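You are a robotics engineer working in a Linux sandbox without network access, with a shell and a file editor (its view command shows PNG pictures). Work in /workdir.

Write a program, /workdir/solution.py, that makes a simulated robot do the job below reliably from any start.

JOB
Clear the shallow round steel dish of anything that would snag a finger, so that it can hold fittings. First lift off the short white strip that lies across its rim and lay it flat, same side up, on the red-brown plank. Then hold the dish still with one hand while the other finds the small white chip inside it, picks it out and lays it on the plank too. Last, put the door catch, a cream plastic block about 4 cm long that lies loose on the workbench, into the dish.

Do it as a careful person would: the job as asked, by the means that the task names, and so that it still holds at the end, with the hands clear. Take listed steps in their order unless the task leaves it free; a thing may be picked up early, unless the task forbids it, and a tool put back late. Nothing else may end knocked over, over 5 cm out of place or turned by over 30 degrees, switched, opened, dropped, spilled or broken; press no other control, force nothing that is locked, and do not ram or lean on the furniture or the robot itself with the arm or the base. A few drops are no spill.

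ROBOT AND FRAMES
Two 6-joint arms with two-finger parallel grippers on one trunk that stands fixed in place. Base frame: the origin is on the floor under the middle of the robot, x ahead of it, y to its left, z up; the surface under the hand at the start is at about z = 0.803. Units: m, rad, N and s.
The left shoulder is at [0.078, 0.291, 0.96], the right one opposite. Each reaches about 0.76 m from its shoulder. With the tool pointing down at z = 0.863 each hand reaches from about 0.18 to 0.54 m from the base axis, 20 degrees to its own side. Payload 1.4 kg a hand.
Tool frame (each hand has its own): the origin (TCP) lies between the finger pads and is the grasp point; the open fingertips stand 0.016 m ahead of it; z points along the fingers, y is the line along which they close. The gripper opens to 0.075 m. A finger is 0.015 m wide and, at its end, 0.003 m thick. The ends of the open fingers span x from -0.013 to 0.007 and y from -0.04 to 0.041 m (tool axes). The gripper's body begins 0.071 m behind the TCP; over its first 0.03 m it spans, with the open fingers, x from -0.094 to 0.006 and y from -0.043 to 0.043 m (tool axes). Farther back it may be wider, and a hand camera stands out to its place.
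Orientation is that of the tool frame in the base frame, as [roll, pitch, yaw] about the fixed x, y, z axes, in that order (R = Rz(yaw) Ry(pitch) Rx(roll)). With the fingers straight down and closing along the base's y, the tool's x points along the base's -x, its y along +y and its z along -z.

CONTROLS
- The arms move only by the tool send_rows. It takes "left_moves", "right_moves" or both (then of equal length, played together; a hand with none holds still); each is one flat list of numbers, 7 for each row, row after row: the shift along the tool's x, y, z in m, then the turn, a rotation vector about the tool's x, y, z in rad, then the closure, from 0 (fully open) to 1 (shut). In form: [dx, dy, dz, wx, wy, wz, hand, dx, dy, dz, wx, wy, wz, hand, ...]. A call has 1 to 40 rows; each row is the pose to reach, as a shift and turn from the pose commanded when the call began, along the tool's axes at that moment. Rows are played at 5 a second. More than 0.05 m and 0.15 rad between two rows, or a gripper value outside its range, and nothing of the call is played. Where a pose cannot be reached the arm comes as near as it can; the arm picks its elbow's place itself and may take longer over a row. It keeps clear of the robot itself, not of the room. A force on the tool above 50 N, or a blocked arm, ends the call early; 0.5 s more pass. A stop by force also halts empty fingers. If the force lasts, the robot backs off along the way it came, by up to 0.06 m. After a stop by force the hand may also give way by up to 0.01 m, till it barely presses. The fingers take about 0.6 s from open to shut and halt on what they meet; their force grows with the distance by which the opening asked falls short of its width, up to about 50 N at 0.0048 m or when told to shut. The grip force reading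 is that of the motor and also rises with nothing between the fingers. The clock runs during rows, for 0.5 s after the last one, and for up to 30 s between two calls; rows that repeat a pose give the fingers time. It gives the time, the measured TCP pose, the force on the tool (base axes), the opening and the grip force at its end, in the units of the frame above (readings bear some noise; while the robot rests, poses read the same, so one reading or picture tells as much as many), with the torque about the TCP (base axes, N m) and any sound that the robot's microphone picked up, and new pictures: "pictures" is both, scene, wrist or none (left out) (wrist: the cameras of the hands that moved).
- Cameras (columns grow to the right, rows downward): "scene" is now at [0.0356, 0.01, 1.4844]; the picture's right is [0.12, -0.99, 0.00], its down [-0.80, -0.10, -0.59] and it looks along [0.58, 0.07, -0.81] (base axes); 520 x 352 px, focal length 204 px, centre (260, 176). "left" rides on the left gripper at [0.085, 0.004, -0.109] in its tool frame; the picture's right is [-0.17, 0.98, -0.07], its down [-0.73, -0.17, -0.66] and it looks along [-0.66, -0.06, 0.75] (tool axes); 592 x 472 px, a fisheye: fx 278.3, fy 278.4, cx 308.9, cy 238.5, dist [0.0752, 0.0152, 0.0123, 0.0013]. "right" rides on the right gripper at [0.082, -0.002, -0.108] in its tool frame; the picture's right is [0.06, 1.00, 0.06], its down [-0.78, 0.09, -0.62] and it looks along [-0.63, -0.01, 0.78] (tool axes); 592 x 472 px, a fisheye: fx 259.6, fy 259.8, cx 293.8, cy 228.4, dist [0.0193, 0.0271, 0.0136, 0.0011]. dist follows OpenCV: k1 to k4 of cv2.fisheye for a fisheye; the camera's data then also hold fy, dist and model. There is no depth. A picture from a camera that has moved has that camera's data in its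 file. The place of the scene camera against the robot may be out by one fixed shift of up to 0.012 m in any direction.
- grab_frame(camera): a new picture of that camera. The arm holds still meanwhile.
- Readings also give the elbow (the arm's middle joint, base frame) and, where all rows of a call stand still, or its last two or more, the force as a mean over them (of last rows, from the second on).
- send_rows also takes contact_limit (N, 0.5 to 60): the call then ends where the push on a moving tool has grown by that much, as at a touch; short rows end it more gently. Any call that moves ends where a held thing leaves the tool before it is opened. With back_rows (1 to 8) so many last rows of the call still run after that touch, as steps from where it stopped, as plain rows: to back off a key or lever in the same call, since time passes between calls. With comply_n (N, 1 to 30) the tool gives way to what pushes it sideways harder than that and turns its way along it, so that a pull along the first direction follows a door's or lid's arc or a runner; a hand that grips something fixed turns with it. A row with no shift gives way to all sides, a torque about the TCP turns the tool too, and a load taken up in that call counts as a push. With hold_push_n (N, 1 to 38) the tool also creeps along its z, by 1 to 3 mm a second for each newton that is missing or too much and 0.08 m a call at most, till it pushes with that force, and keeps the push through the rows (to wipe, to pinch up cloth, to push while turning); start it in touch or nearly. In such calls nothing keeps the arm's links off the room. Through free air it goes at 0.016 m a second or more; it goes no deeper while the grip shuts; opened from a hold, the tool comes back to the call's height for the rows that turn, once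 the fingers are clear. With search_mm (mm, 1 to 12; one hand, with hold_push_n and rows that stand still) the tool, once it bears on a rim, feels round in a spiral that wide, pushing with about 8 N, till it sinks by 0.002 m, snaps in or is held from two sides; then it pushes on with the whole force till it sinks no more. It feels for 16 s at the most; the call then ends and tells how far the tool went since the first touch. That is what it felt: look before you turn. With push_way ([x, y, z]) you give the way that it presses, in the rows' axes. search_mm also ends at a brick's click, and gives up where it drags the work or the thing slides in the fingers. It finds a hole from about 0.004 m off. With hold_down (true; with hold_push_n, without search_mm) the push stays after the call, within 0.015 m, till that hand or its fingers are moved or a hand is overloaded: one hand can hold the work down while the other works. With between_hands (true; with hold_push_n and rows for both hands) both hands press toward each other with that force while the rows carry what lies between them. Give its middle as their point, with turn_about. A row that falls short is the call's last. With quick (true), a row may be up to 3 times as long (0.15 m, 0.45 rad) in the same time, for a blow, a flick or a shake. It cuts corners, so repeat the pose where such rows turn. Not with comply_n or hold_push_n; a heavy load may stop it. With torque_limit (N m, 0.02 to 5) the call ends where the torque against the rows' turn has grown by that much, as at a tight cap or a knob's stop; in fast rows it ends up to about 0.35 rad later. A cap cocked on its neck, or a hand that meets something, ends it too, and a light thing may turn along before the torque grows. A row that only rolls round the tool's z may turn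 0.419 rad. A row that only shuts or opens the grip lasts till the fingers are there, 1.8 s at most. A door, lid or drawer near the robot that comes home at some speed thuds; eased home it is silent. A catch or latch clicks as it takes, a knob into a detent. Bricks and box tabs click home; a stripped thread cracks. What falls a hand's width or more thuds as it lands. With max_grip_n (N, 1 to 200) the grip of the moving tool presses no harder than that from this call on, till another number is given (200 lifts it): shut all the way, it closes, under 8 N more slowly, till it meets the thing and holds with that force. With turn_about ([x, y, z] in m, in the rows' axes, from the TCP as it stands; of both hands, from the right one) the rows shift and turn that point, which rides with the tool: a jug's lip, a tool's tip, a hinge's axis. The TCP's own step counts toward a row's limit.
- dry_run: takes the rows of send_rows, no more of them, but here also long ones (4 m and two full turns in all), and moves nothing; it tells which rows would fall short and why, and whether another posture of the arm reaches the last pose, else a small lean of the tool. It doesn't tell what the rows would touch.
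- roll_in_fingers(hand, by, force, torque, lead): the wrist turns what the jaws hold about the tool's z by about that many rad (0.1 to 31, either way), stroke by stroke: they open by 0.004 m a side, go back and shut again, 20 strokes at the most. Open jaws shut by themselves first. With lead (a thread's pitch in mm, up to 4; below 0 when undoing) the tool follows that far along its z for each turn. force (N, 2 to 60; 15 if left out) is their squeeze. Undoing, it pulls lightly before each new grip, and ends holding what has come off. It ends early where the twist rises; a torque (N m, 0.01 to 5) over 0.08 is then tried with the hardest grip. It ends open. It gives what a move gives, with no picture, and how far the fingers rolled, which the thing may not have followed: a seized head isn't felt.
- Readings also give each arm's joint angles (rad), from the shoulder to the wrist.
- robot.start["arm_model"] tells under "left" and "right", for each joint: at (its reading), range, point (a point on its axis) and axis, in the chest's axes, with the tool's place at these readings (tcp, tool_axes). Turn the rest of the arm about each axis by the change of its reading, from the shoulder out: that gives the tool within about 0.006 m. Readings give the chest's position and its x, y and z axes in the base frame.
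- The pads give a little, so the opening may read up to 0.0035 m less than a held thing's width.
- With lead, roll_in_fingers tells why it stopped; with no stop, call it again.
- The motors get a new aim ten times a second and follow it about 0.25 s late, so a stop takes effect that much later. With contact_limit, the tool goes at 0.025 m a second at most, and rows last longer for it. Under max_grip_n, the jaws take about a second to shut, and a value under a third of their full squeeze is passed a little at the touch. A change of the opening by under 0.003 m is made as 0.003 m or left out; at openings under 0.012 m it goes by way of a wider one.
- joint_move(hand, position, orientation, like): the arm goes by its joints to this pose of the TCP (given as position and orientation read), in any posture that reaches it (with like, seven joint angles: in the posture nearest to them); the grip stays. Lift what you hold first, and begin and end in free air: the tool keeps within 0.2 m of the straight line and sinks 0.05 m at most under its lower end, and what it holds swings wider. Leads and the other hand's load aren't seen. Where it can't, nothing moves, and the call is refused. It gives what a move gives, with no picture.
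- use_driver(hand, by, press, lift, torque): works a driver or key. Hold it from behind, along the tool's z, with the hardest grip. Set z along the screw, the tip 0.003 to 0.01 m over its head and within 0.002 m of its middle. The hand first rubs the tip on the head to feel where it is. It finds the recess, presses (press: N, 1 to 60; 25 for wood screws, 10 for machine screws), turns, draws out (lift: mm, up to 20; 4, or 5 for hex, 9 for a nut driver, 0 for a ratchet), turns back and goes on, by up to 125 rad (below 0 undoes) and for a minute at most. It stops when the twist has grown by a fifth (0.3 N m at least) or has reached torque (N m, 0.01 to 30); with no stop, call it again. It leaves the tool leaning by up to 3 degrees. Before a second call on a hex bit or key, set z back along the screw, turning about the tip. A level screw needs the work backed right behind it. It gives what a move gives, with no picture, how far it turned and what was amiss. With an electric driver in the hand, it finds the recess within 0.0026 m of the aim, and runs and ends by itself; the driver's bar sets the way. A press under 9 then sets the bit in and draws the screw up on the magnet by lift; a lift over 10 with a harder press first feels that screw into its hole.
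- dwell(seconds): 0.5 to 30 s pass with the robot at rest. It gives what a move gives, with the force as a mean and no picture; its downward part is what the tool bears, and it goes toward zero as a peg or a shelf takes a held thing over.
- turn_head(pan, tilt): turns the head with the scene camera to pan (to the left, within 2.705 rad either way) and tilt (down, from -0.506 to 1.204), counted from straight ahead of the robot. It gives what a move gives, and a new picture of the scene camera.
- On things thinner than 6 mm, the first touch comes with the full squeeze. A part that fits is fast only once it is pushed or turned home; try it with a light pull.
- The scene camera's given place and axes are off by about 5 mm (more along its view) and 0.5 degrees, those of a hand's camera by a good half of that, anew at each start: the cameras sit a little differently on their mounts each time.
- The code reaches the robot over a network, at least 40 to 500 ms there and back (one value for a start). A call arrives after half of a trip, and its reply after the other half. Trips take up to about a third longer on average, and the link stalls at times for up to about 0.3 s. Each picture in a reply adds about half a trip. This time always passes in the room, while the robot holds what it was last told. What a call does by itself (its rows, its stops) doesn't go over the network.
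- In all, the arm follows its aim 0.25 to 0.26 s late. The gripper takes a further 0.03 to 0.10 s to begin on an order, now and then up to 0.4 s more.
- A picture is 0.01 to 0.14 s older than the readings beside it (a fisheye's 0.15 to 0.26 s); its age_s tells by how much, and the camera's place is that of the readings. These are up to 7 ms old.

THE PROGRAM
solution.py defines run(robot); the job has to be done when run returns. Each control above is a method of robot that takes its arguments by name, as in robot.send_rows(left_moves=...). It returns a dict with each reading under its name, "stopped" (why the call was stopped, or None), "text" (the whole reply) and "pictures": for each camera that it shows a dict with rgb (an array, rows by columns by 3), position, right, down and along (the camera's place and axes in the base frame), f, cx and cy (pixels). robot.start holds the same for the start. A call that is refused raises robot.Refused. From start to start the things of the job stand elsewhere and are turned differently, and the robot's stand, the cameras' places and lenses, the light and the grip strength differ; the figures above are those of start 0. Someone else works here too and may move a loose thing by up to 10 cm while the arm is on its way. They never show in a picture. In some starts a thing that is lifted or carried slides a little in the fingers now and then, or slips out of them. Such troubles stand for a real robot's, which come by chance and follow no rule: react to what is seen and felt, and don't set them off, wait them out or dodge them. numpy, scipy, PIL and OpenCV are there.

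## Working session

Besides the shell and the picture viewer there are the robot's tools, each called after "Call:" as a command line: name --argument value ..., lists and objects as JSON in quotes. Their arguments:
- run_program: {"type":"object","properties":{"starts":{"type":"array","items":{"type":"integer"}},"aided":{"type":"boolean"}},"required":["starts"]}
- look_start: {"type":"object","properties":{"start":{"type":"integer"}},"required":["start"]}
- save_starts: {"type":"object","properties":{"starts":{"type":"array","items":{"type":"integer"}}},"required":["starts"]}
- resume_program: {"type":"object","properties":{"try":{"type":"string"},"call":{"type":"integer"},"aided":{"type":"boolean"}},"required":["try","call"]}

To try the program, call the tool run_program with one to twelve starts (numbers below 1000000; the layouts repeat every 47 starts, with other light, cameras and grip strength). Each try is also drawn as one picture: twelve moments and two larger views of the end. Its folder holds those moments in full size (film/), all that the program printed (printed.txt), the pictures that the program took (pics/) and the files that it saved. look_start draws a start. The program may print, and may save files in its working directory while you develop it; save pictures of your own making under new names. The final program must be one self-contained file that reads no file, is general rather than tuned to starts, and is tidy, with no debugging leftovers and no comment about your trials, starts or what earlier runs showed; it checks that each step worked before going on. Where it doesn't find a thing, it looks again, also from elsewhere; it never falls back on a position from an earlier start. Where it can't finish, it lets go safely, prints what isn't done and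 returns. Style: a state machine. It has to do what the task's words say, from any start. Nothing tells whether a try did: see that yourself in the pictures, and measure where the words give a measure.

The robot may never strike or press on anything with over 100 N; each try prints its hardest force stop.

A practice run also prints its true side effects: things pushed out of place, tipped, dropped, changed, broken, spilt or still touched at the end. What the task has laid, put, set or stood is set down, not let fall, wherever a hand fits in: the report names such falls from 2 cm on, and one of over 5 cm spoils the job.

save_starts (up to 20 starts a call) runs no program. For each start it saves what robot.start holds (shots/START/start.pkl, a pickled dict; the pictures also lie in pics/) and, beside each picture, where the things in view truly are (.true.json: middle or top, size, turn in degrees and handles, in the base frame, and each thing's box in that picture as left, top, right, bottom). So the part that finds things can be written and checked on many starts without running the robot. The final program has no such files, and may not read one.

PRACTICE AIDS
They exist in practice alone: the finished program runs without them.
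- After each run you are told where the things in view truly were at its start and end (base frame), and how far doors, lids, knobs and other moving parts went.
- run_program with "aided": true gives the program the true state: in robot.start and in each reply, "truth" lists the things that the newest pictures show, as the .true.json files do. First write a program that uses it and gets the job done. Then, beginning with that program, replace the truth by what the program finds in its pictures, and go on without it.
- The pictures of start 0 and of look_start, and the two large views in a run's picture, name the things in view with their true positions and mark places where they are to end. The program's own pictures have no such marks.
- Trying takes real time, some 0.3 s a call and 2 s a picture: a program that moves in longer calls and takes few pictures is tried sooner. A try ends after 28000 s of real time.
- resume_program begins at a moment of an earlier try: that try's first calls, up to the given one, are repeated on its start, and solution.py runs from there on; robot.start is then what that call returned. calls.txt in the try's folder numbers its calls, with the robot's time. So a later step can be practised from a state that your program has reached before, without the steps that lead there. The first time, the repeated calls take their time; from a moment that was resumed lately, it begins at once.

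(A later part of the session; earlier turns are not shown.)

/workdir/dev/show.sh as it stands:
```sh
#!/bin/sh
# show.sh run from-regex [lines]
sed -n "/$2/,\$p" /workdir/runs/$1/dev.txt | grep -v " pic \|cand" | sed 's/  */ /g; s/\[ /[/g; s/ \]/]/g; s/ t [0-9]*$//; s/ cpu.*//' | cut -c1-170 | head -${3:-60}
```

```bash
cd /workdir && sed -n '/== take door/,$p' runs/011_start6/dev.txt | grep -v " pic " | sed 's/  */ /g; s/\[ /[/g; s/ \]/]/g; s/ t [0-9]*$//' | cut -c1-150 | head -64; grep -B1 "still plank" runs/011_start5/dev.txt | head -3; grep -B1 "still plank" runs/011_start2/dev.txt | head -8;  grep -B1 "still dish" runs/011_start4/dev.txt; dev/show.sh 011_start10 "== take door" 12;  dev/show.sh 011_start20 "== take strip" 16
```

```text
== take door catch call 148 cpu 26
 TRUTH catch [0.268, 0.081, 0.817] 100.0 tilt 0 [0.805, 0.828] 
 #149 move l to [332.9 132.5] h 59.8 ang [10.7 15. 0.] err [-0.8 0.1 -0.] [-0.1 0.1 0.1] F [2.6, -1.2, 0.4] w 34.5
 still door catch False before 0.01 1.00 after 0.01 1.00 shift [2.1 -3.7]
!! TROUBLE take Trouble('the door catch is no longer where it was')
== recover door catch call 150 cpu 26
== locate door catch call 150 cpu 26
 #151 move l to [448.3 10.2] h 116.0 ang [55.3 -0. -15.] err [-1.4 -0.1 -1.5] [0.2 0.1 -0.2] F [-4.4, 3.3, -1.7] w 74.4
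 cand [152] dish 1.00 [426. -54.] -0 f0 | 0.11 [396. -88.] 0 f0
 #153 move l to [414.4 -42.9] h 104.6 ang [35.3 10. -15.] err [-0.1 0.7 -0.9] [0.3 0.4 0.3] F [-2.9, 2.8, -0.5] w 74.4
 cand [154] dish 1.00 [425. -54.] 0 f0 | 1.00 [425. -54.] -0 f0
 FOUND dish xy [425.5 -54.] yaw 0.0 size [129.2 129.2 35.8] foot 0.0 slope 0.00 ERR [-10.5 -0.] yaw -1.0
 #155 move l to [382.9 176.3] h 103.2 ang [47.8 -0. 0.] err [-2.1 0.6 -1.3] [0.1 0.5 0.1] F [1.6, -1.3, 0.1] w 74.4
 cand [156] door catch 0.02 [296. 152.] 92 f0 | 0.02 [297. 140.] 35 f0
 cand [156] door catch 0.20 [423. -8.] -30 f0 | 0.14 [438. -16.] 6 f0 | 0.41 [190. 270.] 122 f0
 #157 move l to [258.8 295.7] h 98.4 ang [46.4 -0. 15.] err [-0.6 -1. 0.4] [-0.1 -0.2 0.3] F [2.9, -0.5, -0.3] w 74.4
 cand [158] door catch 0.27 [177. 295.] 178 f0 | 0.28 [177. 301.] -1 f0
 #159 move l to [330. 290.] h 163.8 ang [-0. 15. 0.] err [-1.8 1.7 -1.8] [0. 0.3 0.4] F [0.2, -0.4, -1.9] w 74.4
 #160 move l to [170. 500.] h 174.0 ang [55. 10. 0.] err [0.9 1.6 3.2] [0.6 -0.4 0.1] F [2.1, 1.7, 1.3] w 74.4
 cand [161] door catch 1.00 [261. 82.] 7 f0 | 1.00 [258. 81.] 5 f0 | 0.40 [612. 124.] 135 f0 | 0.71 [760. 325.] 7 f0 | 0.47 [435. -108.] 116 f0
 cand [158] door catch 0.54 [258. 79.] 10 f0 | 0.29 [267. 83.] 103 f0
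 cand [158] door catch 0.42 [257. 86.] 158 f0 | 0.29 [267. 83.] 104 f0
 #162 move l to [330. 290.] h 163.8 ang [-0. 15. 0.] err [-4.5 0.6 -3.8] [0.3 1.2 0.3] F [-2.2, 0.4, -1.8] w 74.4
 #163 move l to [696.3 382.4] h 90.9 ang [82.1 10. -45.] err [-1. -2.8 -1.6] [0.2 0.3 -0.1] F [-6.0, -0.9, 0.4] w 74.4
 cand [164] door catch 0.10 [758. 332.] 138 f0 | 0.12 [771. 334.] 48 f0
 #165 NOTE None ['heard: thud']
 #165 move l to [605.6 201.9] h 95.7 ang [62.1 -0. -30.] err [0.9 0.1 -0.] [0.2 -0.2 0.2] F [4.2, 0.3, 0.0] w 74.4
 cand [166] door catch 0.38 [617. 125.] 124 f0 | 0.38 [617. 125.] 124 f0
 #167 move l to [417.8 357.7] h 168.3 ang [80. -0. 0.] err [-0.5 0.1 -0.6] [0.2 0.1 -0.1] F [4.0, 0.8, 1.4] w 74.4
 cand [168] door catch 0.38 [542. 283.] 63 f0 | 0.38 [542. 283.] 63 f0 | 0.15 [536. 261.] 89 f0
 #169 move l to [524.8 365.3] h 165.0 ang [80. -0. -15.] err [2.3 0.5 0.6] [0.2 -0.3 0.1] F [1.4, 1.2, 1.3] w 74.4
 cand [170] door catch 0.38 [544. 285.] 60 f0 | 0.38 [642. 254.] 149 f0 | 0.25 [629. 260.] -25 f0
 #171 move l to [439.9 195.3] h 168.2 ang [55.7 -0. 0.] err [-2. 0.1 -0.4] [0.1 0.6 0.2] F [0.7, 0.1, -0.4] w 74.4
 cand [172] door catch 0.36 [544. 286.] 60 f0 | 0.35 [537. 273.] 58 f0 | 0.35 [537. 274.] 59 f0
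 #173 move l to [521.7 214.] h 165.0 ang [82.7 -0. -15.] err [-0.5 0.2 -1.5] [0. 0.2 -0.2] F [5.3, -0.1, 2.1] w 74.4
 cand [174] door catch 0.93 [560. 143.] -33 f0 | 0.38 [617. 123.] 124 f0 | 0.35 [641. 269.] -18 f0
 cand [174] door catch 0.97 [559. 143.] 148 f0 | 0.98 [559. 143.] 148 f0
 #175 move l to [546.1 157.1] h 90.4 ang [82.2 -0. -15.] err [-1. -0.1 0.2] [0.1 0.2 0.2] F [-0.8, 0.8, 1.8] w 74.4
 cand [176] door catch 0.98 [561. 147.] 147 f0 | 0.96 [561. 147.] 148 f0
 FOUND door catch xy [560.3 146.4] yaw 147.5 size [32.5 19. 22.] foot 0.0 slope 0.00 ERR [292.3 65.4] yaw -42.5
== take door catch call 176 cpu 32
 #177 move l to [559.7 146.8] h 59.8 ang [-32.5 18. 0.] err [-1. -0.6 -1.4] [0.1 0.2 -0.1] F [5.4, -1.6, 0.4] w 34.5
 still door catch False before 0.25 1.00 after 1.00 1.00 shift [1.7 -8.]
!! TROUBLE take Trouble('the door catch is no longer where it was')
== recover door catch call 178 cpu 33
== locate door catch call 178 cpu 33
 #179 move l to [393.6 -58.9] h 100.1 ang [-104.7 -0. 15.] err [0.3 0.7 -2.2] [0.2 0.4 0.2] F [2.8, -4.3, 0.7] w 74.4
 cand [180] dish 0.93 [426. -52.] 0 f0 | 0.10 [394. -91.] -0 f0
 #181 move l to [356.1 -102.7] h 101.4 ang [-104.5 -0. 30.] err [-0.4 0. -1.4] [0.4 0.5 -0.] F [2.7, -6.1, 1.0] w 74.4
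 cand [182] dish 1.00 [426. -53.] -0 f0 | 1.00 [426. -53.] -0 f0
 FOUND dish xy [425.9 -52.8] yaw -0.0 size [129.3 129.3 35.8] foot 0.0 slope 0.00 ERR [-10.1 1.2] yaw -1.0
 #183 move l to [519.5 84.8] h 97.6 ang [-97.3 0. 15.] err [-0.1 0.3 -0.9] [0.2 -0.1 0.1] F [-6.2, 3.1, -0.8] w 74.4
 cand [184] door catch 1.00 [559. 141.] 146 f0 | 0.33 [564. 147.] 37 f0
 #185 move l to [526.5 144.] h 86.0 ang [-117.9 -0. 15.] err [-0.4 0.4 -0.9] [0.1 0.3 0.2] F [4.7, -2.2, 0.3] w 74.4
 cand [186] door catch 1.00 [555. 137.] 139 f0 | 0.99 [555. 137.] 139 f0
 FOUND door catch xy [558.1 141.2] yaw 147.9 size [32.4 18.8 22.] foot 0.0 slope 0.00 ERR [290.1 60.2] yaw -42.1
== take door catch call 186 cpu 35
 #187 move l to [557.9 141.3] h 59.8 ang [-32.1 15. 0.] err [-1. 0.2 -1.1] [0.2 0.3 -0.2] F [8.1, -2.4, 0.6] w 34.5
 still door catch False before 0.06 1.00 after 1.00 1.00 shift [12.5 -2.8]
!! TROUBLE take Trouble('the door catch is no longer where it was')
== recover door catch call 188 cpu 36
== locate door catch call 188 cpu 36
 #189 move l to [394.2 -57.7] h 99.8 ang [-104.5 -0. 15.] err [-0. 0.1 -1.8] [0.2 0.2 0.2] F [3.8, -4.7, 0.8] w 74.4
 cand [190] dish 0.93 [427. -52.] 0 f0 | 0.10 [396. -91.] -0 f0
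   #56 pic right ties 143 bench 806.9 play [-0.01, 0.04, 0.0, 0.01, 0.01, -0.01]
      still plank False before 0.22 0.47 after 0.21 0.47 shift [-0.7 -0.1]
--
   #54 pic right ties 128 bench 800.9 play [-0.0, 0.0, -0.0, -0.06, -0.02, -0.01]
      still plank False before 0.23 0.38 after 0.25 0.38 shift [-5.7 -2. ]
--
   #58 pic right ties 129 bench 801.1 play [-0.03, 0.0, -0.0, -0.07, -0.01, 0.01]
      still plank True before 0.28 0.38 after 0.30 0.42 shift [ 1.6 -1.2]
--
   #100 pic right ties 174 bench 801.8 play [-0.03, 0.03, 0.0, 0.07, 0.02, 0.02]
      still plank False before 0.17 0.95 after 0.27 1.00 shift [ -0.8 -21.2]
   #81 pic left ties 217 bench 798.7 play [-0.01, -0.05, -0.01, -0.07, 0.01, -0.02]
      still dish True before 1.00 0.90 after 1.00 0.90 shift [-1.7  2.2]
--
   #94 pic right ties 156 bench 798.4 play [0.17, 0.01, 0.0, -0.01, -0.04, -0.03]
      still dish True before 0.50 0.71 after 0.52 0.73 shift [ 1.  -1.9]
--
   #145 pic left ties 0 bench 798.5 play [0.0, 0.0, 0.0, 0.0, 0.0, 0.0]
      still dish True before 0.35 0.83 after 1.00 0.83 shift [8.9 2.6]
--
      still door catch True before 1.00 1.00 after 1.00 1.00 shift [ 0.6 -0.3]
      still dish True before 0.99 1.00 after 0.98 1.00 shift [-1.3 -0.7]
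== take door catch call 132
 #133 move l to [485.2 300.9] h 59.8 ang [-49.3 15. 0.] err [-1. 2.3 -0.5] [0. 0.2 0.8] F [4.5, -0.7, -0.7] w 34.6
 still door catch True before 0.95 1.00 after 1.00 1.00 shift [0.7 1.3]
 TRUTH catch [0.503, 0.232, 0.805] -140.0 tilt 0 [0.794, 0.816] 
 #135 move l to [485.2 300.9] h 31.8 ang [-49.3 15. 0.] err [-1.3 -0.7 0.9] [-0. 0.2 0.] F [-0.4, 0.8, 2.1] w 34.6
 #138 settle l to [485.2 300.9] h 31.8 ang [-49.3 15. 0.] err [0.1 0.5 -0.3] [0. 0. 0.1] F [3.1, -1.6, -1.0] w 34.6
 #140 settle l to [485.2 300.9] h 4.9 ang [-49.3 15. 0.] err [-1. 0.3 -1.3] [0. 0.3 0.] F [-1.2, 0.3, 1.2] w 34.6
 #141 grip l [0.0, 25.0] w 0.0 gf 17.3 F [-2.7, 0.1, 2.2] at [484.2 301.2 815.3]
!! TROUBLE take Trouble('the door catch is not in the fingers')
== recover door catch call 141
 #142 move l to [484.2 301.2] h 59.8 ang [-49.3 14.8 -0.2] err [-1.4 -0.2 -1.9] [0. 0.1 -0.] F [-0.1, -0.3, -2.0] w 0.0
== locate door catch call 142
== take strip call 43
 #44 move r to [631.3 -15.] h 68.3 ang [83.3 51. -12.] err [-0.9 1.1 0.8] [-0.3 -0.6 0.] F [-7.1, -3.0, -0.6] w 42.1
 still strip True before 0.68 1.00 after 0.57 1.00 shift [-0.3 -4.]
 #46 move r to [631.3 -15.] h 58.6 ang [83.3 51. -12.] err [-3.1 -0.1 -10.7] [-0.4 1. -0.2] F [-4.6, -1.4, 0.0] w 42.1
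 #54 settle r to [631.3 -15.] h 58.6 ang [83.3 51. -12.] err [-1.7 -0.8 -3.6] [-0.2 0.5 -0.] F [-6.6, -1.4, 0.1] w 42.1
 #59 settle r to [631.3 -15.] h 32.8 ang [83.3 51. -12.] err [-0.8 0.3 -1.8] [-0.1 0.3 -0.2] F [8.2, 2.6, -0.2] w 42.1
 TRUTH strip [0.657, 0.037, 0.843] 89.0 tilt 0 [0.841, 0.846] 
 #60 grip r [0.0, 25.0] w 0.0 gf 29.6 F [-1.1, -0.3, -0.9] at [632.8 -13.6 858.6]
!! TROUBLE take Trouble('the strip is not in the fingers')
== recover strip call 60
 #61 move r to [632.8 -13.6] h 62.7 ang [83.1 51.4 -12.6] err [-0.4 -1.4 -9.4] [-0.4 0.8 -0.3] F [5.8, 1.7, 0.0] w 0.0
== locate strip call 61
 #62 move r to [632.3 -15.] h 60.8 ang [82.9 50.9 -11.8] err [-4.2 -1.4 -5.4] [-0.1 0.5 -0.] F [6.8, 2.3, 0.0] w 0.0
 #63 move r to [546.9 37.9] h 111.9 ang [130.2 -0. -30.] err [-1.4 -1.1 -2.8] [-0.2 0.4 -0.1] F [5.9, 3.9, -0.1] w 74.5
 #65 move r to [581.4 -15.8] h 126.0 ang [130.3 -0. -30.] err [0.2 -0.6 5.7] [0.1 -0.2 -0.2] F [-0.7, 0.4, 0.1] w 74.5
 FOUND dish xy [630.8 30.9] yaw 0.0 size [136.2 136.2 37.7] foot 0.0 slope 0.00 ERR [-2.2 -5.1] yaw -3.0
```

View /workdir/runs/011_start6/film.png

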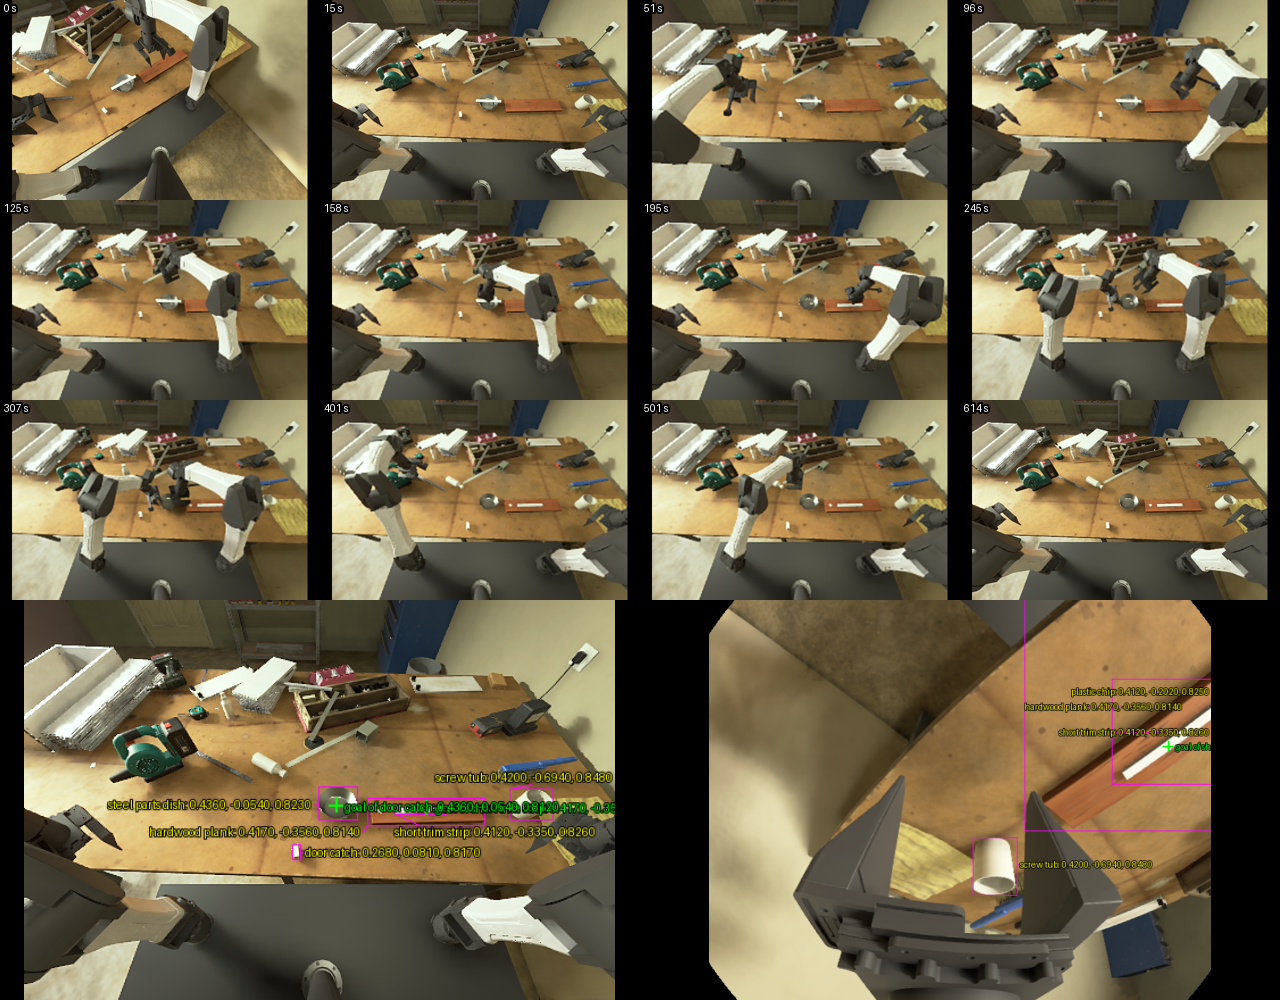

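```bash
cd /workdir && ls && wc -l parts/*.py dev/hooks.py && cat parts/10_geometry.py parts/20_calibration.py
```

```text
dev
parts
pics
runs
shots
solution.py
start0
view
  320 parts/10_geometry.py
  269 parts/20_calibration.py
  251 parts/30_things.py
  277 parts/40_motion.py
  158 parts/50_planning.py
  114 parts/60_finding.py
  239 parts/70_job.py
   86 dev/hooks.py
 1714 total
"""Clear the steel dish (strip, then chip, onto the plank) and put the door catch into it.

The arms' readings are some degrees off, so the program first calibrates them against the
stains of the bench top and goes on doing so with every picture.  Things are found by fitting
their outlines to the pictures, and grasps are chosen among the poses that the arm reaches with
the hand clear of all else.  A state machine (Job) runs the steps and checks each of them.
"""
import copy
import itertools
from collections import Counter, namedtuple

import cv2
import numpy as np
from scipy import sparse
from scipy.spatial.transform import Rotation

HANDS = ("left", "right")
SIDE = {"left": 1.0, "right": -1.0}
UP = np.array([0.0, 0.0, 1.0])
DEG = np.pi / 180
FULL_OPENING = 0.075


# ---------------------------------------------------------------- geometry

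def turn(vector):
    return cv2.Rodrigues(np.asarray(vector, float))[0]


def turn_vector(matrix):
    return Rotation.from_matrix(matrix).as_rotvec()


def nearest_rotation(matrix):
    u, _, vt = np.linalg.svd(np.asarray(matrix, float))
    return u @ vt


def length_of(vectors):
    return np.sqrt(np.einsum("...i,...i", vectors, vectors))


def unit(vectors):
    return vectors / (length_of(vectors)[..., None] + 1e-12)


def heading(yaw):
    return np.stack([np.cos(yaw), np.sin(yaw), np.zeros_like(yaw)], -1)


def angle_about(axis, start, end):
    level = np.sum(start * end, -1) - (start @ axis) * (end @ axis)
    return np.arctan2(np.cross(start, end) @ axis, level)


def combinations(*ranges):
    """Every combination of the given values, as one array for each."""
    return [values.ravel() for values in np.meshgrid(*ranges, indexing="ij")]


def degrees(first, last, step):
    return np.arange(first, last + step / 2, step) * DEG


def wrap(angle, period=2 * np.pi):
    return (angle + period / 2) % period - period / 2


def at_height(xy, z):
    xy = np.asarray(xy, float)[..., :2]
    return np.concatenate([xy, np.full(xy.shape[:-1] + (1,), z)], -1)


def flat_distance(a, b):
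    return float(np.hypot(a[0] - b[0], a[1] - b[1]))


def tool_axes(yaw, tilt=0.0, lean=0.0):
    """Fingers down, their tips swung ahead by tilt and to the left by lean, all turned by yaw."""
    angles = np.stack(np.broadcast_arrays(yaw, lean, -np.asarray(tilt)), -1)
    return Rotation.from_euler("ZXY", angles).as_matrix() * [-1, 1, -1]


def tool_angles(axes):
    yaw, lean, back = Rotation.from_matrix(axes * [-1, 1, -1]).as_euler("ZXY")
    return np.array([yaw, -back, lean])


class Kinematics:
    """One arm as a chain of six joints."""

    USED = [0, 1, 3, 4, 5, 6]
    LINK_MASS = np.array([0.0, 1.2, 0.85, 0.46, 0.35, 0.7])

    def __init__(self, start, hand):
        model = start["arm_model"][hand]
        chest, axes = np.array(start["chest position"]), np.array(start["chest axes"])
        self.zero = np.array(model["at"])[self.USED]
        self.low, self.high = np.array(model["range"])[self.USED].T
        self.points = np.array(model["point"])[self.USED] @ axes + chest
        self.axes = unit(np.array(model["axis"])[self.USED] @ axes)
        self.tcp = np.array(model["tcp"]) @ axes + chest
        self.tool = nearest_rotation((np.array(model["tool_axes"]) @ axes).T)
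        straight_elbow = self.zero[2] - angle_about(self.axes[1], *np.diff(self.points[1:4], axis=0))
        self.low[2] = max(self.low[2], straight_elbow + 0.1)

    def moved(self, shift, turning):
        """The same arm with its base shifted and turned."""
        arm, base, rot = copy.copy(self), self.points[0], turn(turning)
        arm.points, arm.tcp = [(point - base) @ rot.T + base + shift for point in (self.points, self.tcp)]
        arm.axes, arm.tool = self.axes @ rot.T, rot @ self.tool
        return arm

    def chain(self, q):
        """Tool position and axes, and a point on and the direction of each joint's axis."""
        rot, shift = np.eye(3), np.zeros(3)
        points, axes = np.empty((6, 3)), np.empty((6, 3))
        for i in range(6):
            points[i], axes[i] = rot @ self.points[i] + shift, rot @ self.axes[i]
            rot = rot @ turn(self.axes[i] * (q[i] - self.zero[i]))
            shift = points[i] - rot @ self.points[i]
        return rot @ self.tcp + shift, rot @ self.tool, points, axes

    def pose(self, q):
        return self.chain(q)[:2]

    def gravity_torque(self, q):
        tcp, tool, points, axes = self.chain(q)
        middles = np.vstack([(points[:-1] + points[1:]) / 2, tcp + tool @ [-0.04, 0, -0.09]])
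        lever = middles[None] - points[:, None]
        moment = lever[..., 0] * axes[:, 1:2] - lever[..., 1] * axes[:, 0:1]
        return 9.81 * np.triu(moment) @ self.LINK_MASS

    def bearing_to(self, point):
        return np.arctan2(point[1] - self.points[0, 1], point[0] - self.points[0, 0])

    def inverse(self, positions, tools):
        """Joint angles for many poses at once; one that is too far is drawn in at its own height."""
        base, shoulder, elbow, hinge, on_swivel, on_roll = self.points
        vertical, across, _, _, swivel, roll = self.axes
        wrist = on_roll + roll * ((on_swivel - on_roll) @ roll)
        turned = Rotation.from_matrix(tools @ self.tool.T)
        wrists = positions + turned.apply(wrist - self.tcp) - base
        swing = angle_about(vertical, wrist - base, wrists)
        back = Rotation.from_rotvec(-np.outer(swing, vertical))
        turned = back * turned
        rolls = turned.apply(roll)
        pitch = angle_about(across, roll, rolls)
        swivel_now = angle_about(swivel, across, roll)
        swivelled = np.sign(swivel_now) * np.arccos(np.clip(rolls @ across, -1, 1)) - swivel_now
        rolled = angle_about(roll, turned.inv().apply(across), across)
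        span = (back.apply(wrists) + base - shoulder
                + Rotation.from_rotvec(np.outer(pitch, across)).apply(hinge - wrist))
        upper, fore = elbow - shoulder, hinge - elbow
        cosine = (np.sum(span ** 2, -1) - upper @ upper - fore @ fore) / 2
        cosine /= np.linalg.norm(upper) * np.linalg.norm(fore)
        bent = np.arccos(np.clip(cosine, -1, 1)) - angle_about(across, upper, fore)
        bent = np.maximum(bent, self.low[2] + 0.16 - self.zero[2])
        reach = upper + Rotation.from_rotvec(np.outer(bent, across)).apply(fore)
        level = np.sqrt(np.maximum(length_of(reach) ** 2 - span[:, 2] ** 2, 0))
        raised = angle_about(across, reach, unit(at_height(span, 0)) * level[:, None] + span * UP)
        return wrap(self.zero + np.stack([swing, raised, bent, pitch - raised - bent, swivelled, rolled], -1))

    def correction(self, q, position, tool, damping):
        """The small change of the joints that brings the tool toward a pose close by."""
        tcp, axes_now, points, axes = self.chain(q)
        error = np.append(position - tcp, 0.2 * turn_vector(tool @ axes_now.T))
        jacobian = np.vstack([np.cross(axes, tcp - points).T, 0.2 * axes.T])
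        return np.linalg.solve(jacobian.T @ jacobian + damping * np.eye(6), jacobian.T @ error)

    def read(self, reply, hand):
        """The motors' angles; the pose reading is finer than theirs, so it polishes them."""
        tool = Rotation.from_euler("xyz", reply[hand + "_orientation"]).as_matrix()
        q = np.array(reply[hand + "_joint angles"])[self.USED]
        return q + self.correction(q, np.array(reply[hand + "_position"]), tool, 0.001)


# Sections of a finger in the tool frame: z, back x, front x, thickness.
FINGER = np.array([(0.016, -0.005, 0.002, 0.003), (0.010, -0.012, 0.004, 0.004),
                   (0.000, -0.019, 0.006, 0.0055), (-0.010, -0.025, 0.006, 0.0075),
                   (-0.020, -0.033, 0.006, 0.0105), (-0.040, -0.055, 0.006, 0.019),
                   (-0.055, -0.092, 0.006, 0.024), (-0.075, -0.094, 0.006, 0.024)])
TIP_CORNERS = np.array([(0.0065, 0, 0.0172), (-0.004, 0, 0.0172)])
# Boxes in the tool frame: the fingers' ends and roots, the body, the wrist, the camera on its bar.
HAND_BOXES = np.array([[(-0.035, -0.02, -0.02), (0.007, 0.02, 0.017)],
                       [(-0.094, -0.03, -0.07), (0.007, 0.03, -0.02)],
                       [(-0.094, -0.045, -0.1), (0.006, 0.045, -0.068)],
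                       [(-0.08, -0.035, -0.27), (-0.01, 0.035, -0.09)],
                       [(0.0, -0.02, -0.15), (0.115, 0.02, -0.1)]])


def hand_parts(opening):
    """Corner points (tool frame) of the convex parts of a hand: fingers, body, wrist."""
    fingers = [[(x, side * (opening / 2 + y), z) for z, back, front, thick in FINGER
                for x in (back, front) for y in (0, thick)] for side in (-1, 1)]
    body = list(itertools.product((-0.094, 0.006), (-0.045, 0.045), (-0.068, -0.1)))
    wrist = list(itertools.product((-0.08, -0.01), (-0.035, 0.035), (-0.09, -0.27)))
    return [np.array(part) for part in fingers + [body, wrist]]


def hand_points(opening):
    """Points on a hand in the tool frame, for one opening or many, and which belong to the fingers."""
    heights = 0.017 - 0.09 * np.linspace(0, 1, 16) ** 1.5
    sections = zip(heights, *(np.interp(-heights, -FINGER[:, 0], FINGER[:, k]) for k in (1, 3)))
    finger = np.array([(x, y, z) for z, back, thick in sections
                       for x, y in ((back, thick), (0.0065, thick), (0.0065, 0))])
    boxes = [np.stack(combinations(*np.linspace(low, high, 3).T), -1) for low, high in HAND_BOXES[2:4]]
    camera = np.stack(combinations((-0.016, 0.016), (-0.016, 0, 0.016), (-0.032, -0.016, 0)), -1)
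    camera = camera @ turn([0, -41 * DEG, 0]).T + (0.084, 0, -0.109)
    points = np.vstack([finger, finger * [1, -1, 1], *boxes, camera])
    spread = np.zeros_like(points)
    spread[:2 * len(finger), 1] = np.repeat([0.5, -0.5], len(finger))
    return points + np.multiply.outer(opening, spread), spread[:, 1] != 0


def tip_drop(tools):
    """How far the fingertips reach below the tool's origin."""
    return -np.min(tools[..., 2, :] @ TIP_CORNERS.T, -1)


def hand_drop(tools, opening):
    """How far any part of the hand reaches below the tool's origin."""
    return -np.min(tools[..., 2, :] @ hand_points(opening)[0].T, -1)


class View:
    """A picture with its lens and the camera's pose, which the calibration keeps up to date."""

    def __init__(self, name, picture):
        self.name = name
        self.rgb = np.ascontiguousarray(picture["rgb"])
        self.given_position = np.array(picture["position"], float)
        self.given_axes = nearest_rotation(
            np.transpose([picture["right"], picture["down"], picture["along"]]))
        self.position, self.axes = self.given_position, self.given_axes
        self.focal = np.array([picture["f"], picture.get("fy", picture["f"])])
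        self.centre = np.array([picture["cx"], picture["cy"]])
        self.fisheye = np.array(picture["dist"]) if picture.get("model") == "fisheye" else None
        self.logs = np.log(cv2.GaussianBlur(self.rgb.astype(np.float32), (0, 0), 0.6) + 10)
        self.free = self.field()
        self.joints = self.loads = self.play = self.opening = self.tool_pose = None

    def field(self):
        """1 where the picture shows something: all but its border and a fisheye's black corners."""
        dark = (cv2.blur(self.rgb.max(2), (3, 3)) < 8).astype(np.uint8)
        labels = cv2.connectedComponents(dark)[1]
        corners = np.isin(labels, labels[[0, 0, -1, -1], [0, -1, 0, -1]]) & (dark > 0)
        return cv2.erode((~corners).astype(np.uint8), np.ones((7, 7), np.uint8), borderValue=0)

    def hide(self, corners, margin):
        """Mark the picture of a convex body as showing nothing of the bench."""
        corners = ((corners[:, None] + corners[None]) / 2).reshape(-1, 3)
        corners = corners[unit(corners - self.position) @ self.axes[:, 2] > 0.05]
        if len(corners) > 2:
            hull = cv2.convexHull(np.round(self.project(corners)).astype(np.int32))
            cv2.fillConvexPoly(self.free, hull, 0)
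            cv2.polylines(self.free, [hull], True, 0, 2 * margin)

    def bend(self, angle):
        return angle * np.polyval(np.append(self.fisheye[::-1], 1.0), angle * angle)

    def project(self, points):
        local = (np.asarray(points) - self.position) @ self.axes
        if self.fisheye is None:
            return local[..., :2] / np.maximum(local[..., 2:], 1e-3) * self.focal + self.centre
        off_axis = np.hypot(local[..., 0], local[..., 1]) + 1e-12
        gain = self.bend(np.arctan2(off_axis, local[..., 2])) / off_axis
        return local[..., :2] * gain[..., None] * self.focal + self.centre

    def bearing(self, pixels):
        """Unit rays in the camera's own axes."""
        flat = (np.asarray(pixels, float) - self.centre) / self.focal
        radius = np.linalg.norm(flat, axis=-1, keepdims=True) + 1e-12
        if self.fisheye is None:
            angle = np.arctan(radius)
        else:
            table = np.linspace(0, 1.7, 600)
            angle = np.interp(radius, self.bend(table), table)
        return np.concatenate([flat * np.sin(angle) / radius, np.cos(angle)], -1)

    def sees(self, points):
        return sample(self.free, self.project(points), cv2.INTER_NEAREST) > 0
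< truncated lines 311-334 >
...low[0], high[0], step),
                                       np.arange(low[1], high[1], step), indexing="ij"), -1)

    def draw(self, view, z):
        """The logarithms of red, green and blue, and where they are valid."""
        pixels = view.project(at_height(self.xy, z))
        return sample(view.logs, pixels), sample(view.free, pixels, cv2.INTER_NEAREST) > 0

    def place(self, cells):
        return self.low + np.asarray(cells) * self.step

    def cell(self, xy):
        return (np.asarray(xy)[..., :2] - self.low) / self.step


# ------------------------------------------------------------- calibration

# The outline of a finger's end as its own camera sees it: x, y beyond the opening, z.
FINGER_OUTLINE = np.array([(-27, 0.8, -10), (-21, 0.8, 0), (-15, 0.8, 10), (-5, 0.8, 17), (4, 1.3, 17),
                           (6, 4.1, 15), (6, 5.0, 10), (6, 6.6, 0), (6, 8.6, -10)]) / 1000


def find_fingertip(views, side):
    """A point of one finger (tool frame) and the ray on which the hand's camera shows it."""
    view = views[-1]
    outline = (FINGER_OUTLINE + [0, view.opening / 2, 0]) * [1, side, 1]
    position, tool = view.tool_pose
    corners = view.project(outline @ tool.T + position)
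    length = np.append(0, np.cumsum(np.linalg.norm(np.diff(corners, axis=0), axis=1)))
    along = np.linspace(0, length[-1], 50)
    line = np.stack([np.interp(along, length, corners[:, k]) for k in (0, 1)], -1)
    outward = unit(np.gradient(line, axis=0))[:, ::-1] * [1, -1]
    outward *= np.sign(np.sum(outward * (line - line.mean(0))))
    reds = [blur(v.rgb[..., 0].astype(np.float32), 0.7) for v in views]
    shift = np.zeros(2)
    for reach, step in ((30, 1.0), (1.5, 0.15)):
        offsets = np.arange(-reach, reach + step / 2, step)
        shifts = shift + np.array(list(itertools.product(offsets, offsets)))
        at, score = line + shifts[:, None], 0
        for red in reds:
            outside, inside = sample(red, at + 1.2 * outward), sample(red, at - 1.2 * outward)
            if step >= 1:
                score = score + np.clip(np.log((outside + 15) / (inside + 15)), -0.25, 0.25).mean(1)
            else:
                score = score + np.sqrt(np.maximum(outside - inside, 0)).mean(1)
        shift = shifts[np.argmax(score)]
    anchor = outline[2:7].mean(0)
    return anchor, view.bearing(view.project(tool @ anchor + position) + shift)


class Texture:
    """The fine pattern of the bare bench top, as one view shows it."""

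    GRID = Grid((0.18, -0.6), (0.82, 0.55), 0.0015)
    HALF_PATCH = 12

    def __init__(self, view, z):
        self.z, self.position, self.axes = z, view.position, view.axes
        logs, valid = self.GRID.draw(view, z)
        height = max(view.position[2] - z, 0.001)
        squared = np.sum((self.GRID.xy - view.position[:2]) ** 2, -1) + height ** 2
        valid &= squared / height / view.focal[0] < 0.007
        if valid.any():
            tint = blur(-np.diff(logs, axis=-1), 2.5)
            valid &= np.all(np.abs(tint - np.median(tint[valid], 0)) < (0.13, 0.25), -1)
        grey = logs[..., :2].mean(-1)
        self.pattern = blur(grey, 1.2) - blur(grey, 6)
        size = 2 * self.HALF_PATCH + 9
        self.valid = cv2.erode(valid.astype(np.uint8), np.ones((size, size), np.uint8), borderValue=0)
        spots = cv2.goodFeaturesToTrack(np.clip(self.pattern, -0.1, 0.1), 160, 0.003, 14,
                                        mask=self.valid, blockSize=9)
        self.spots = np.zeros((0, 2), int) if spots is None else spots[:, 0, ::-1].astype(int)

    def fits(self, view, z):
        moved = np.linalg.norm(view.position - self.position) + abs(z - self.z)
        return moved + 0.25 * np.linalg.norm(view.axes - self.axes) < 0.003

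    def shared_spots(self, other):
        return self.spots[other.valid[tuple(self.spots.T)] > 0]

    def rays(self, cells):
        return unit(at_height(self.GRID.place(cells), self.z) - self.position) @ self.axes

    def match(self, other, reach):
        """Rays, in each camera's axes, to the spots that both textures show; or None."""
        half, wide = self.HALF_PATCH, self.HALF_PATCH + reach
        padded, pairs = np.pad(other.pattern, wide), []
        for row, col in self.shared_spots(other)[:70]:
            fit = cv2.matchTemplate(padded[row:row + 2 * wide + 1, col:col + 2 * wide + 1],
                                    self.pattern[row - half:row + half + 1, col - half:col + half + 1],
                                    cv2.TM_CCOEFF_NORMED)
            i, j = np.unravel_index(fit.argmax(), fit.shape)
            if fit[i, j] < 0.7 or min(i, j) == 0 or max(i, j) == 2 * reach:
                continue
            top = fit[i - 1:i + 2, j - 1:j + 2]
            slope = np.array([top[2, 1] - top[0, 1], top[1, 2] - top[1, 0]]) / 2
            skew = (top[0, 0] + top[2, 2] - top[0, 2] - top[2, 0]) / 4
            bow = np.array([[top[0, 1] + top[2, 1] - 2 * top[1, 1], skew],
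                            [skew, top[1, 0] + top[1, 2] - 2 * top[1, 1]]])
            if np.linalg.eigvalsh(bow)[1] < -0.02:
                offset = np.array([i, j]) - reach - np.linalg.solve(bow, slope)
                pairs.append((row, col, row + offset[0], col + offset[1]))
        if len(pairs) < 7:
            return None
        pairs = np.array(pairs)
        agree = cv2.findHomography(pairs[:, :2].copy(), pairs[:, 2:].copy(), cv2.RANSAC, 1.2)[1]
        pairs = pairs[agree.ravel() > 0]
        return (self.rays(pairs[:, :2]), other.rays(pairs[:, 2:])) if len(pairs) >= 7 else None


ArmErrors = namedtuple("ArmErrors", "offsets give base camera")


class Calibration:
    """Least squares for the bench's height and the errors of the arms and of the cameras' mounts."""

    SCENE = slice(1, 7)
    FIRST = {"left": 7, "right": 31}
    SHARED = 55
    # Six values each for an arm's joint offsets, its give under the loads, its base and its camera.
    ARM_MEAN = np.r_[np.array([0, 0.1, 0, 0, 0, 0, -0.14, -0.04, 0.06, 0.42, 0.55, 0.12]) * DEG,
                     0, 0, 0, 0, -0.9 * DEG, 0, np.zeros(6)]
    ARM_SPREAD = np.r_[np.array([0.5, 0.4, 0.35, 2, 2, 2.2, 0.02, 0.02, 0.02, 0.12, 0.3, 0.05]) * DEG,
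                       0.005, 0.0015, 0.001, 0.25 * DEG, 0.5 * DEG, 0.1 * DEG, [0.003] * 3, [0.3 * DEG] * 3]
    LOADED_JOINTS = [0, 1, 1, 3, 4, 4]
    PLAY = np.array([0.06, 0.04, 0.015, 0.07, 0.06, 0.06]) * DEG

    def __init__(self, start):
        self.nominal = {hand: Kinematics(start, hand) for hand in HANDS}
        self.mean = np.r_[0.8, np.zeros(6), self.ARM_MEAN, self.ARM_MEAN]
        self.spread = np.r_[0.008, [0.008] * 3, [0.4 * DEG] * 3, self.ARM_SPREAD, self.ARM_SPREAD]
        self.values = self.mean.copy()
        self.mounts = {}
        for hand in HANDS:
            view = View(hand, start["pictures"][hand])
            tool = Rotation.from_euler("xyz", start[hand + "_orientation"]).as_matrix()
            self.mounts[hand] = (tool.T @ (view.position - start[hand + "_position"]), tool.T @ view.axes)
        self.views, self.textures, self.matches, self.fingertips = [], {}, {}, {}

    @property
    def bench_z(self):
        return self.values[0]

    def of_arm(self, hand):
        return ArmErrors(*self.values[self.FIRST[hand]:self.FIRST[hand] + 24].reshape(4, 6))

    def joint_error(self, hand, loads):
        """What has to be added to the motors' angles to get the true ones."""
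        errors = self.of_arm(hand)
        return errors.offsets + np.bincount(self.LOADED_JOINTS, errors.give * loads, 6)

    def model(self, hand):
        base = self.of_arm(hand).base
        return self.nominal[hand].moved(base[:3], base[3:])

    def mount(self, hand):
        """The hand camera's position and axes in the tool frame."""
        (position, axes), error = self.mounts[hand], self.of_arm(hand).camera
        return position + error[:3], turn(error[3:]) @ axes

    def place(self, view, play=0.0):
        """Set the view's pose.  Returns how it shifts and turns with the shared values and its own."""
        shared = np.zeros((6, self.SHARED))
        if view.name == "scene":
            view.position = view.given_position + self.values[self.SCENE][:3]
            view.axes = turn(self.values[self.SCENE][3:]) @ view.given_axes
            shared[:, self.SCENE] = np.eye(6)
            return shared, np.zeros((6, 6))
        joints = view.joints + self.joint_error(view.name, view.loads) + play
        tcp, tool, points, axes = self.model(view.name).chain(joints)
        offset, mounted = self.mount(view.name)
        view.position, view.axes = tcp + tool @ offset, tool @ mounted
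        view.tool_pose, view.play = (tcp, tool), play
        by_joint = np.vstack([np.cross(axes, view.position - points).T, axes.T])
        by_base = np.eye(6)
        by_base[:3, 3:] = np.cross(np.eye(3), view.position - points[0]).T
        first = self.FIRST[view.name]
        shared[:, first:first + 24] = np.hstack(
            [by_joint, by_joint[:, self.LOADED_JOINTS] * view.loads, by_base, np.kron(np.eye(2), tool)])
        return shared, by_joint

    def texture(self, index):
        view = self.views[index]
        if index not in self.textures or not self.textures[index].fits(view, self.bench_z):
            self.textures[index] = Texture(view, self.bench_z)
        return self.textures[index]

    def add(self, view):
        """Take a view into the calibration.  Returns the number of spots that tie it to others."""
        self.views.append(view)
        self.values, self.mean = np.r_[self.values, np.zeros(6)], np.r_[self.mean, np.zeros(6)]
        self.spread = np.r_[self.spread, self.PLAY]
        index = len(self.views) - 1
        if self.ties(view.name) < 300:
            self.tie(index, 22)
        return self.tie(index, 6)

    def ties(self, name):
        return sum(len(rays[0]) for pair, rays in self.matches.items() if self.views[pair[0]].name == name)

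    def tie(self, index, reach):
        own = self.texture(index)
        others = sorted((k for k in self.textures if k != index and (k, index) not in self.matches),
                        key=lambda k: (self.views[k].name != "scene", -len(own.shared_spots(self.textures[k]))))
        self.matches = {pair: rays for pair, rays in self.matches.items() if pair[0] != index}
        count = 0
        for other in others[:5]:
            rays = own.match(self.texture(other), reach)
            if rays is not None:
                self.matches[index, other] = rays
                count += len(rays[0])
        self.solve((30, 10, 4, 2, 2) if reach > 10 else (6, 2, 2))
        return count

    def see_fingers(self, hand):
        views = [v for v in self.views if v.name == hand and v.opening > FULL_OPENING - 0.001][-6:]
        for _ in range(2):
            self.fingertips[hand] = [find_fingertip(views, side) for side in (-1, 1)]
            self.solve((20, 4, 2))

    def spot_misfit(self, origin, ray, other_origin, other_ray, z, weight):
        """How far two rays to one spot land apart, as an angle, so that no scale is favoured."""
        def landing(start, way):
            return start[:, :2] + way[:, :2] * (z - start[:, 2:]) / way[:, 2:]
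        gap = landing(origin, ray) - landing(other_origin, other_ray)
        return np.einsum("nij,nj->ni", weight, gap) / (origin[:, 2:] + other_origin[:, 2:] - 2 * z)

    def spot_equations(self):
        """The spots' misfits, and their slopes by each view's shift and turn and by the bench's height."""
        z, origins, rays, indices = self.bench_z, [], [], []
        scatter = np.eye(2) * 0.0002 ** 2
        for end in (0, 1):
            index = np.concatenate([np.full(len(r[0]), pair[end]) for pair, r in self.matches.items()])
            ray = np.vstack([r[end] @ self.views[pair[end]].axes.T for pair, r in self.matches.items()])
            origin = np.array([view.position for view in self.views])[index]
            across, slant = 0.001 * (origin[:, 2] - z) / ray[:, 2], ray[:, :2] / ray[:, 2:]
            scatter = scatter + across[:, None, None] ** 2 * (np.eye(2) + slant[:, None] * slant[:, :, None])
            indices.append(index), rays.append(ray), origins.append(origin)
        heights = origins[0][:, 2] + origins[1][:, 2] - 2 * z
        weight = np.linalg.inv(np.linalg.cholesky(scatter)) * heights[:, None, None]
        state = [origins[0], rays[0], origins[1], rays[1], z]
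        misfit, tiny = self.spot_misfit(*state, weight), 1e-6
        changes = [(4, tiny, np.full(len(misfit), 6 * len(self.views)))]
        for end, (k, axis) in itertools.product((0, 1), enumerate(np.eye(3) * tiny)):
            changes.append((2 * end, axis, 6 * indices[end] + k))
            changes.append((2 * end + 1, np.cross(axis, rays[end]), 6 * indices[end] + 3 + k))
        slopes = [(self.spot_misfit(*state[:k], state[k] + change, *state[k + 1:], weight) - misfit).ravel()
                  for k, change, _ in changes]
        columns = np.concatenate([np.repeat(column, 2) for _, _, column in changes])
        rows = np.tile(np.arange(misfit.size), len(changes))
        return misfit.ravel(), sparse.csr_matrix((np.concatenate(slopes) / tiny, (rows, columns)),
                                                 (misfit.size, 6 * len(self.views) + 1))

    def place_all(self):
        """Set every view's pose.  Returns the slopes of the poses and the bench's height by the values."""
        slopes = np.zeros((6 * len(self.views) + 1, len(self.values)))
        slopes[-1, 0] = 1
        for k, view in enumerate(self.views):
            rows, own = slice(6 * k, 6 * k + 6), slice(self.SHARED + 6 * k, self.SHARED + 6 * k + 6)
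            slopes[rows, :self.SHARED], slopes[rows, own] = self.place(view, self.values[own])
        return slopes

    def solve(self, tolerances):
        for tolerance in tolerances:
            chain = self.place_all()
            normal, pull = np.diag(self.spread ** -2), (self.values - self.mean) / self.spread ** 2
            if self.matches:
                misfit, slopes = self.spot_equations()
                weighted = sparse.diags(0.3 / (1 + (misfit / tolerance) ** 2)) @ slopes
                normal += chain.T @ ((slopes.T @ weighted) @ chain)
                pull += chain.T @ (weighted.T @ misfit)
            for hand, tips in self.fingertips.items():
                position, axes = self.mount(hand)
                part = slice(self.FIRST[hand] + 18, self.FIRST[hand] + 24)
                for point, seen in tips:
                    way, seen = unit(point - position), axes @ seen
                    by_shift = (np.eye(3) - np.outer(way, way)) / np.linalg.norm(point - position)
                    slopes = np.hstack([by_shift, np.cross(np.eye(3), seen).T]) / 0.002
                    normal[part, part] += slopes.T @ slopes
                    pull[part] += slopes.T @ (seen - way) / 0.002
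            self.values = self.values - np.linalg.solve(normal, pull)
        self.place_all()
```

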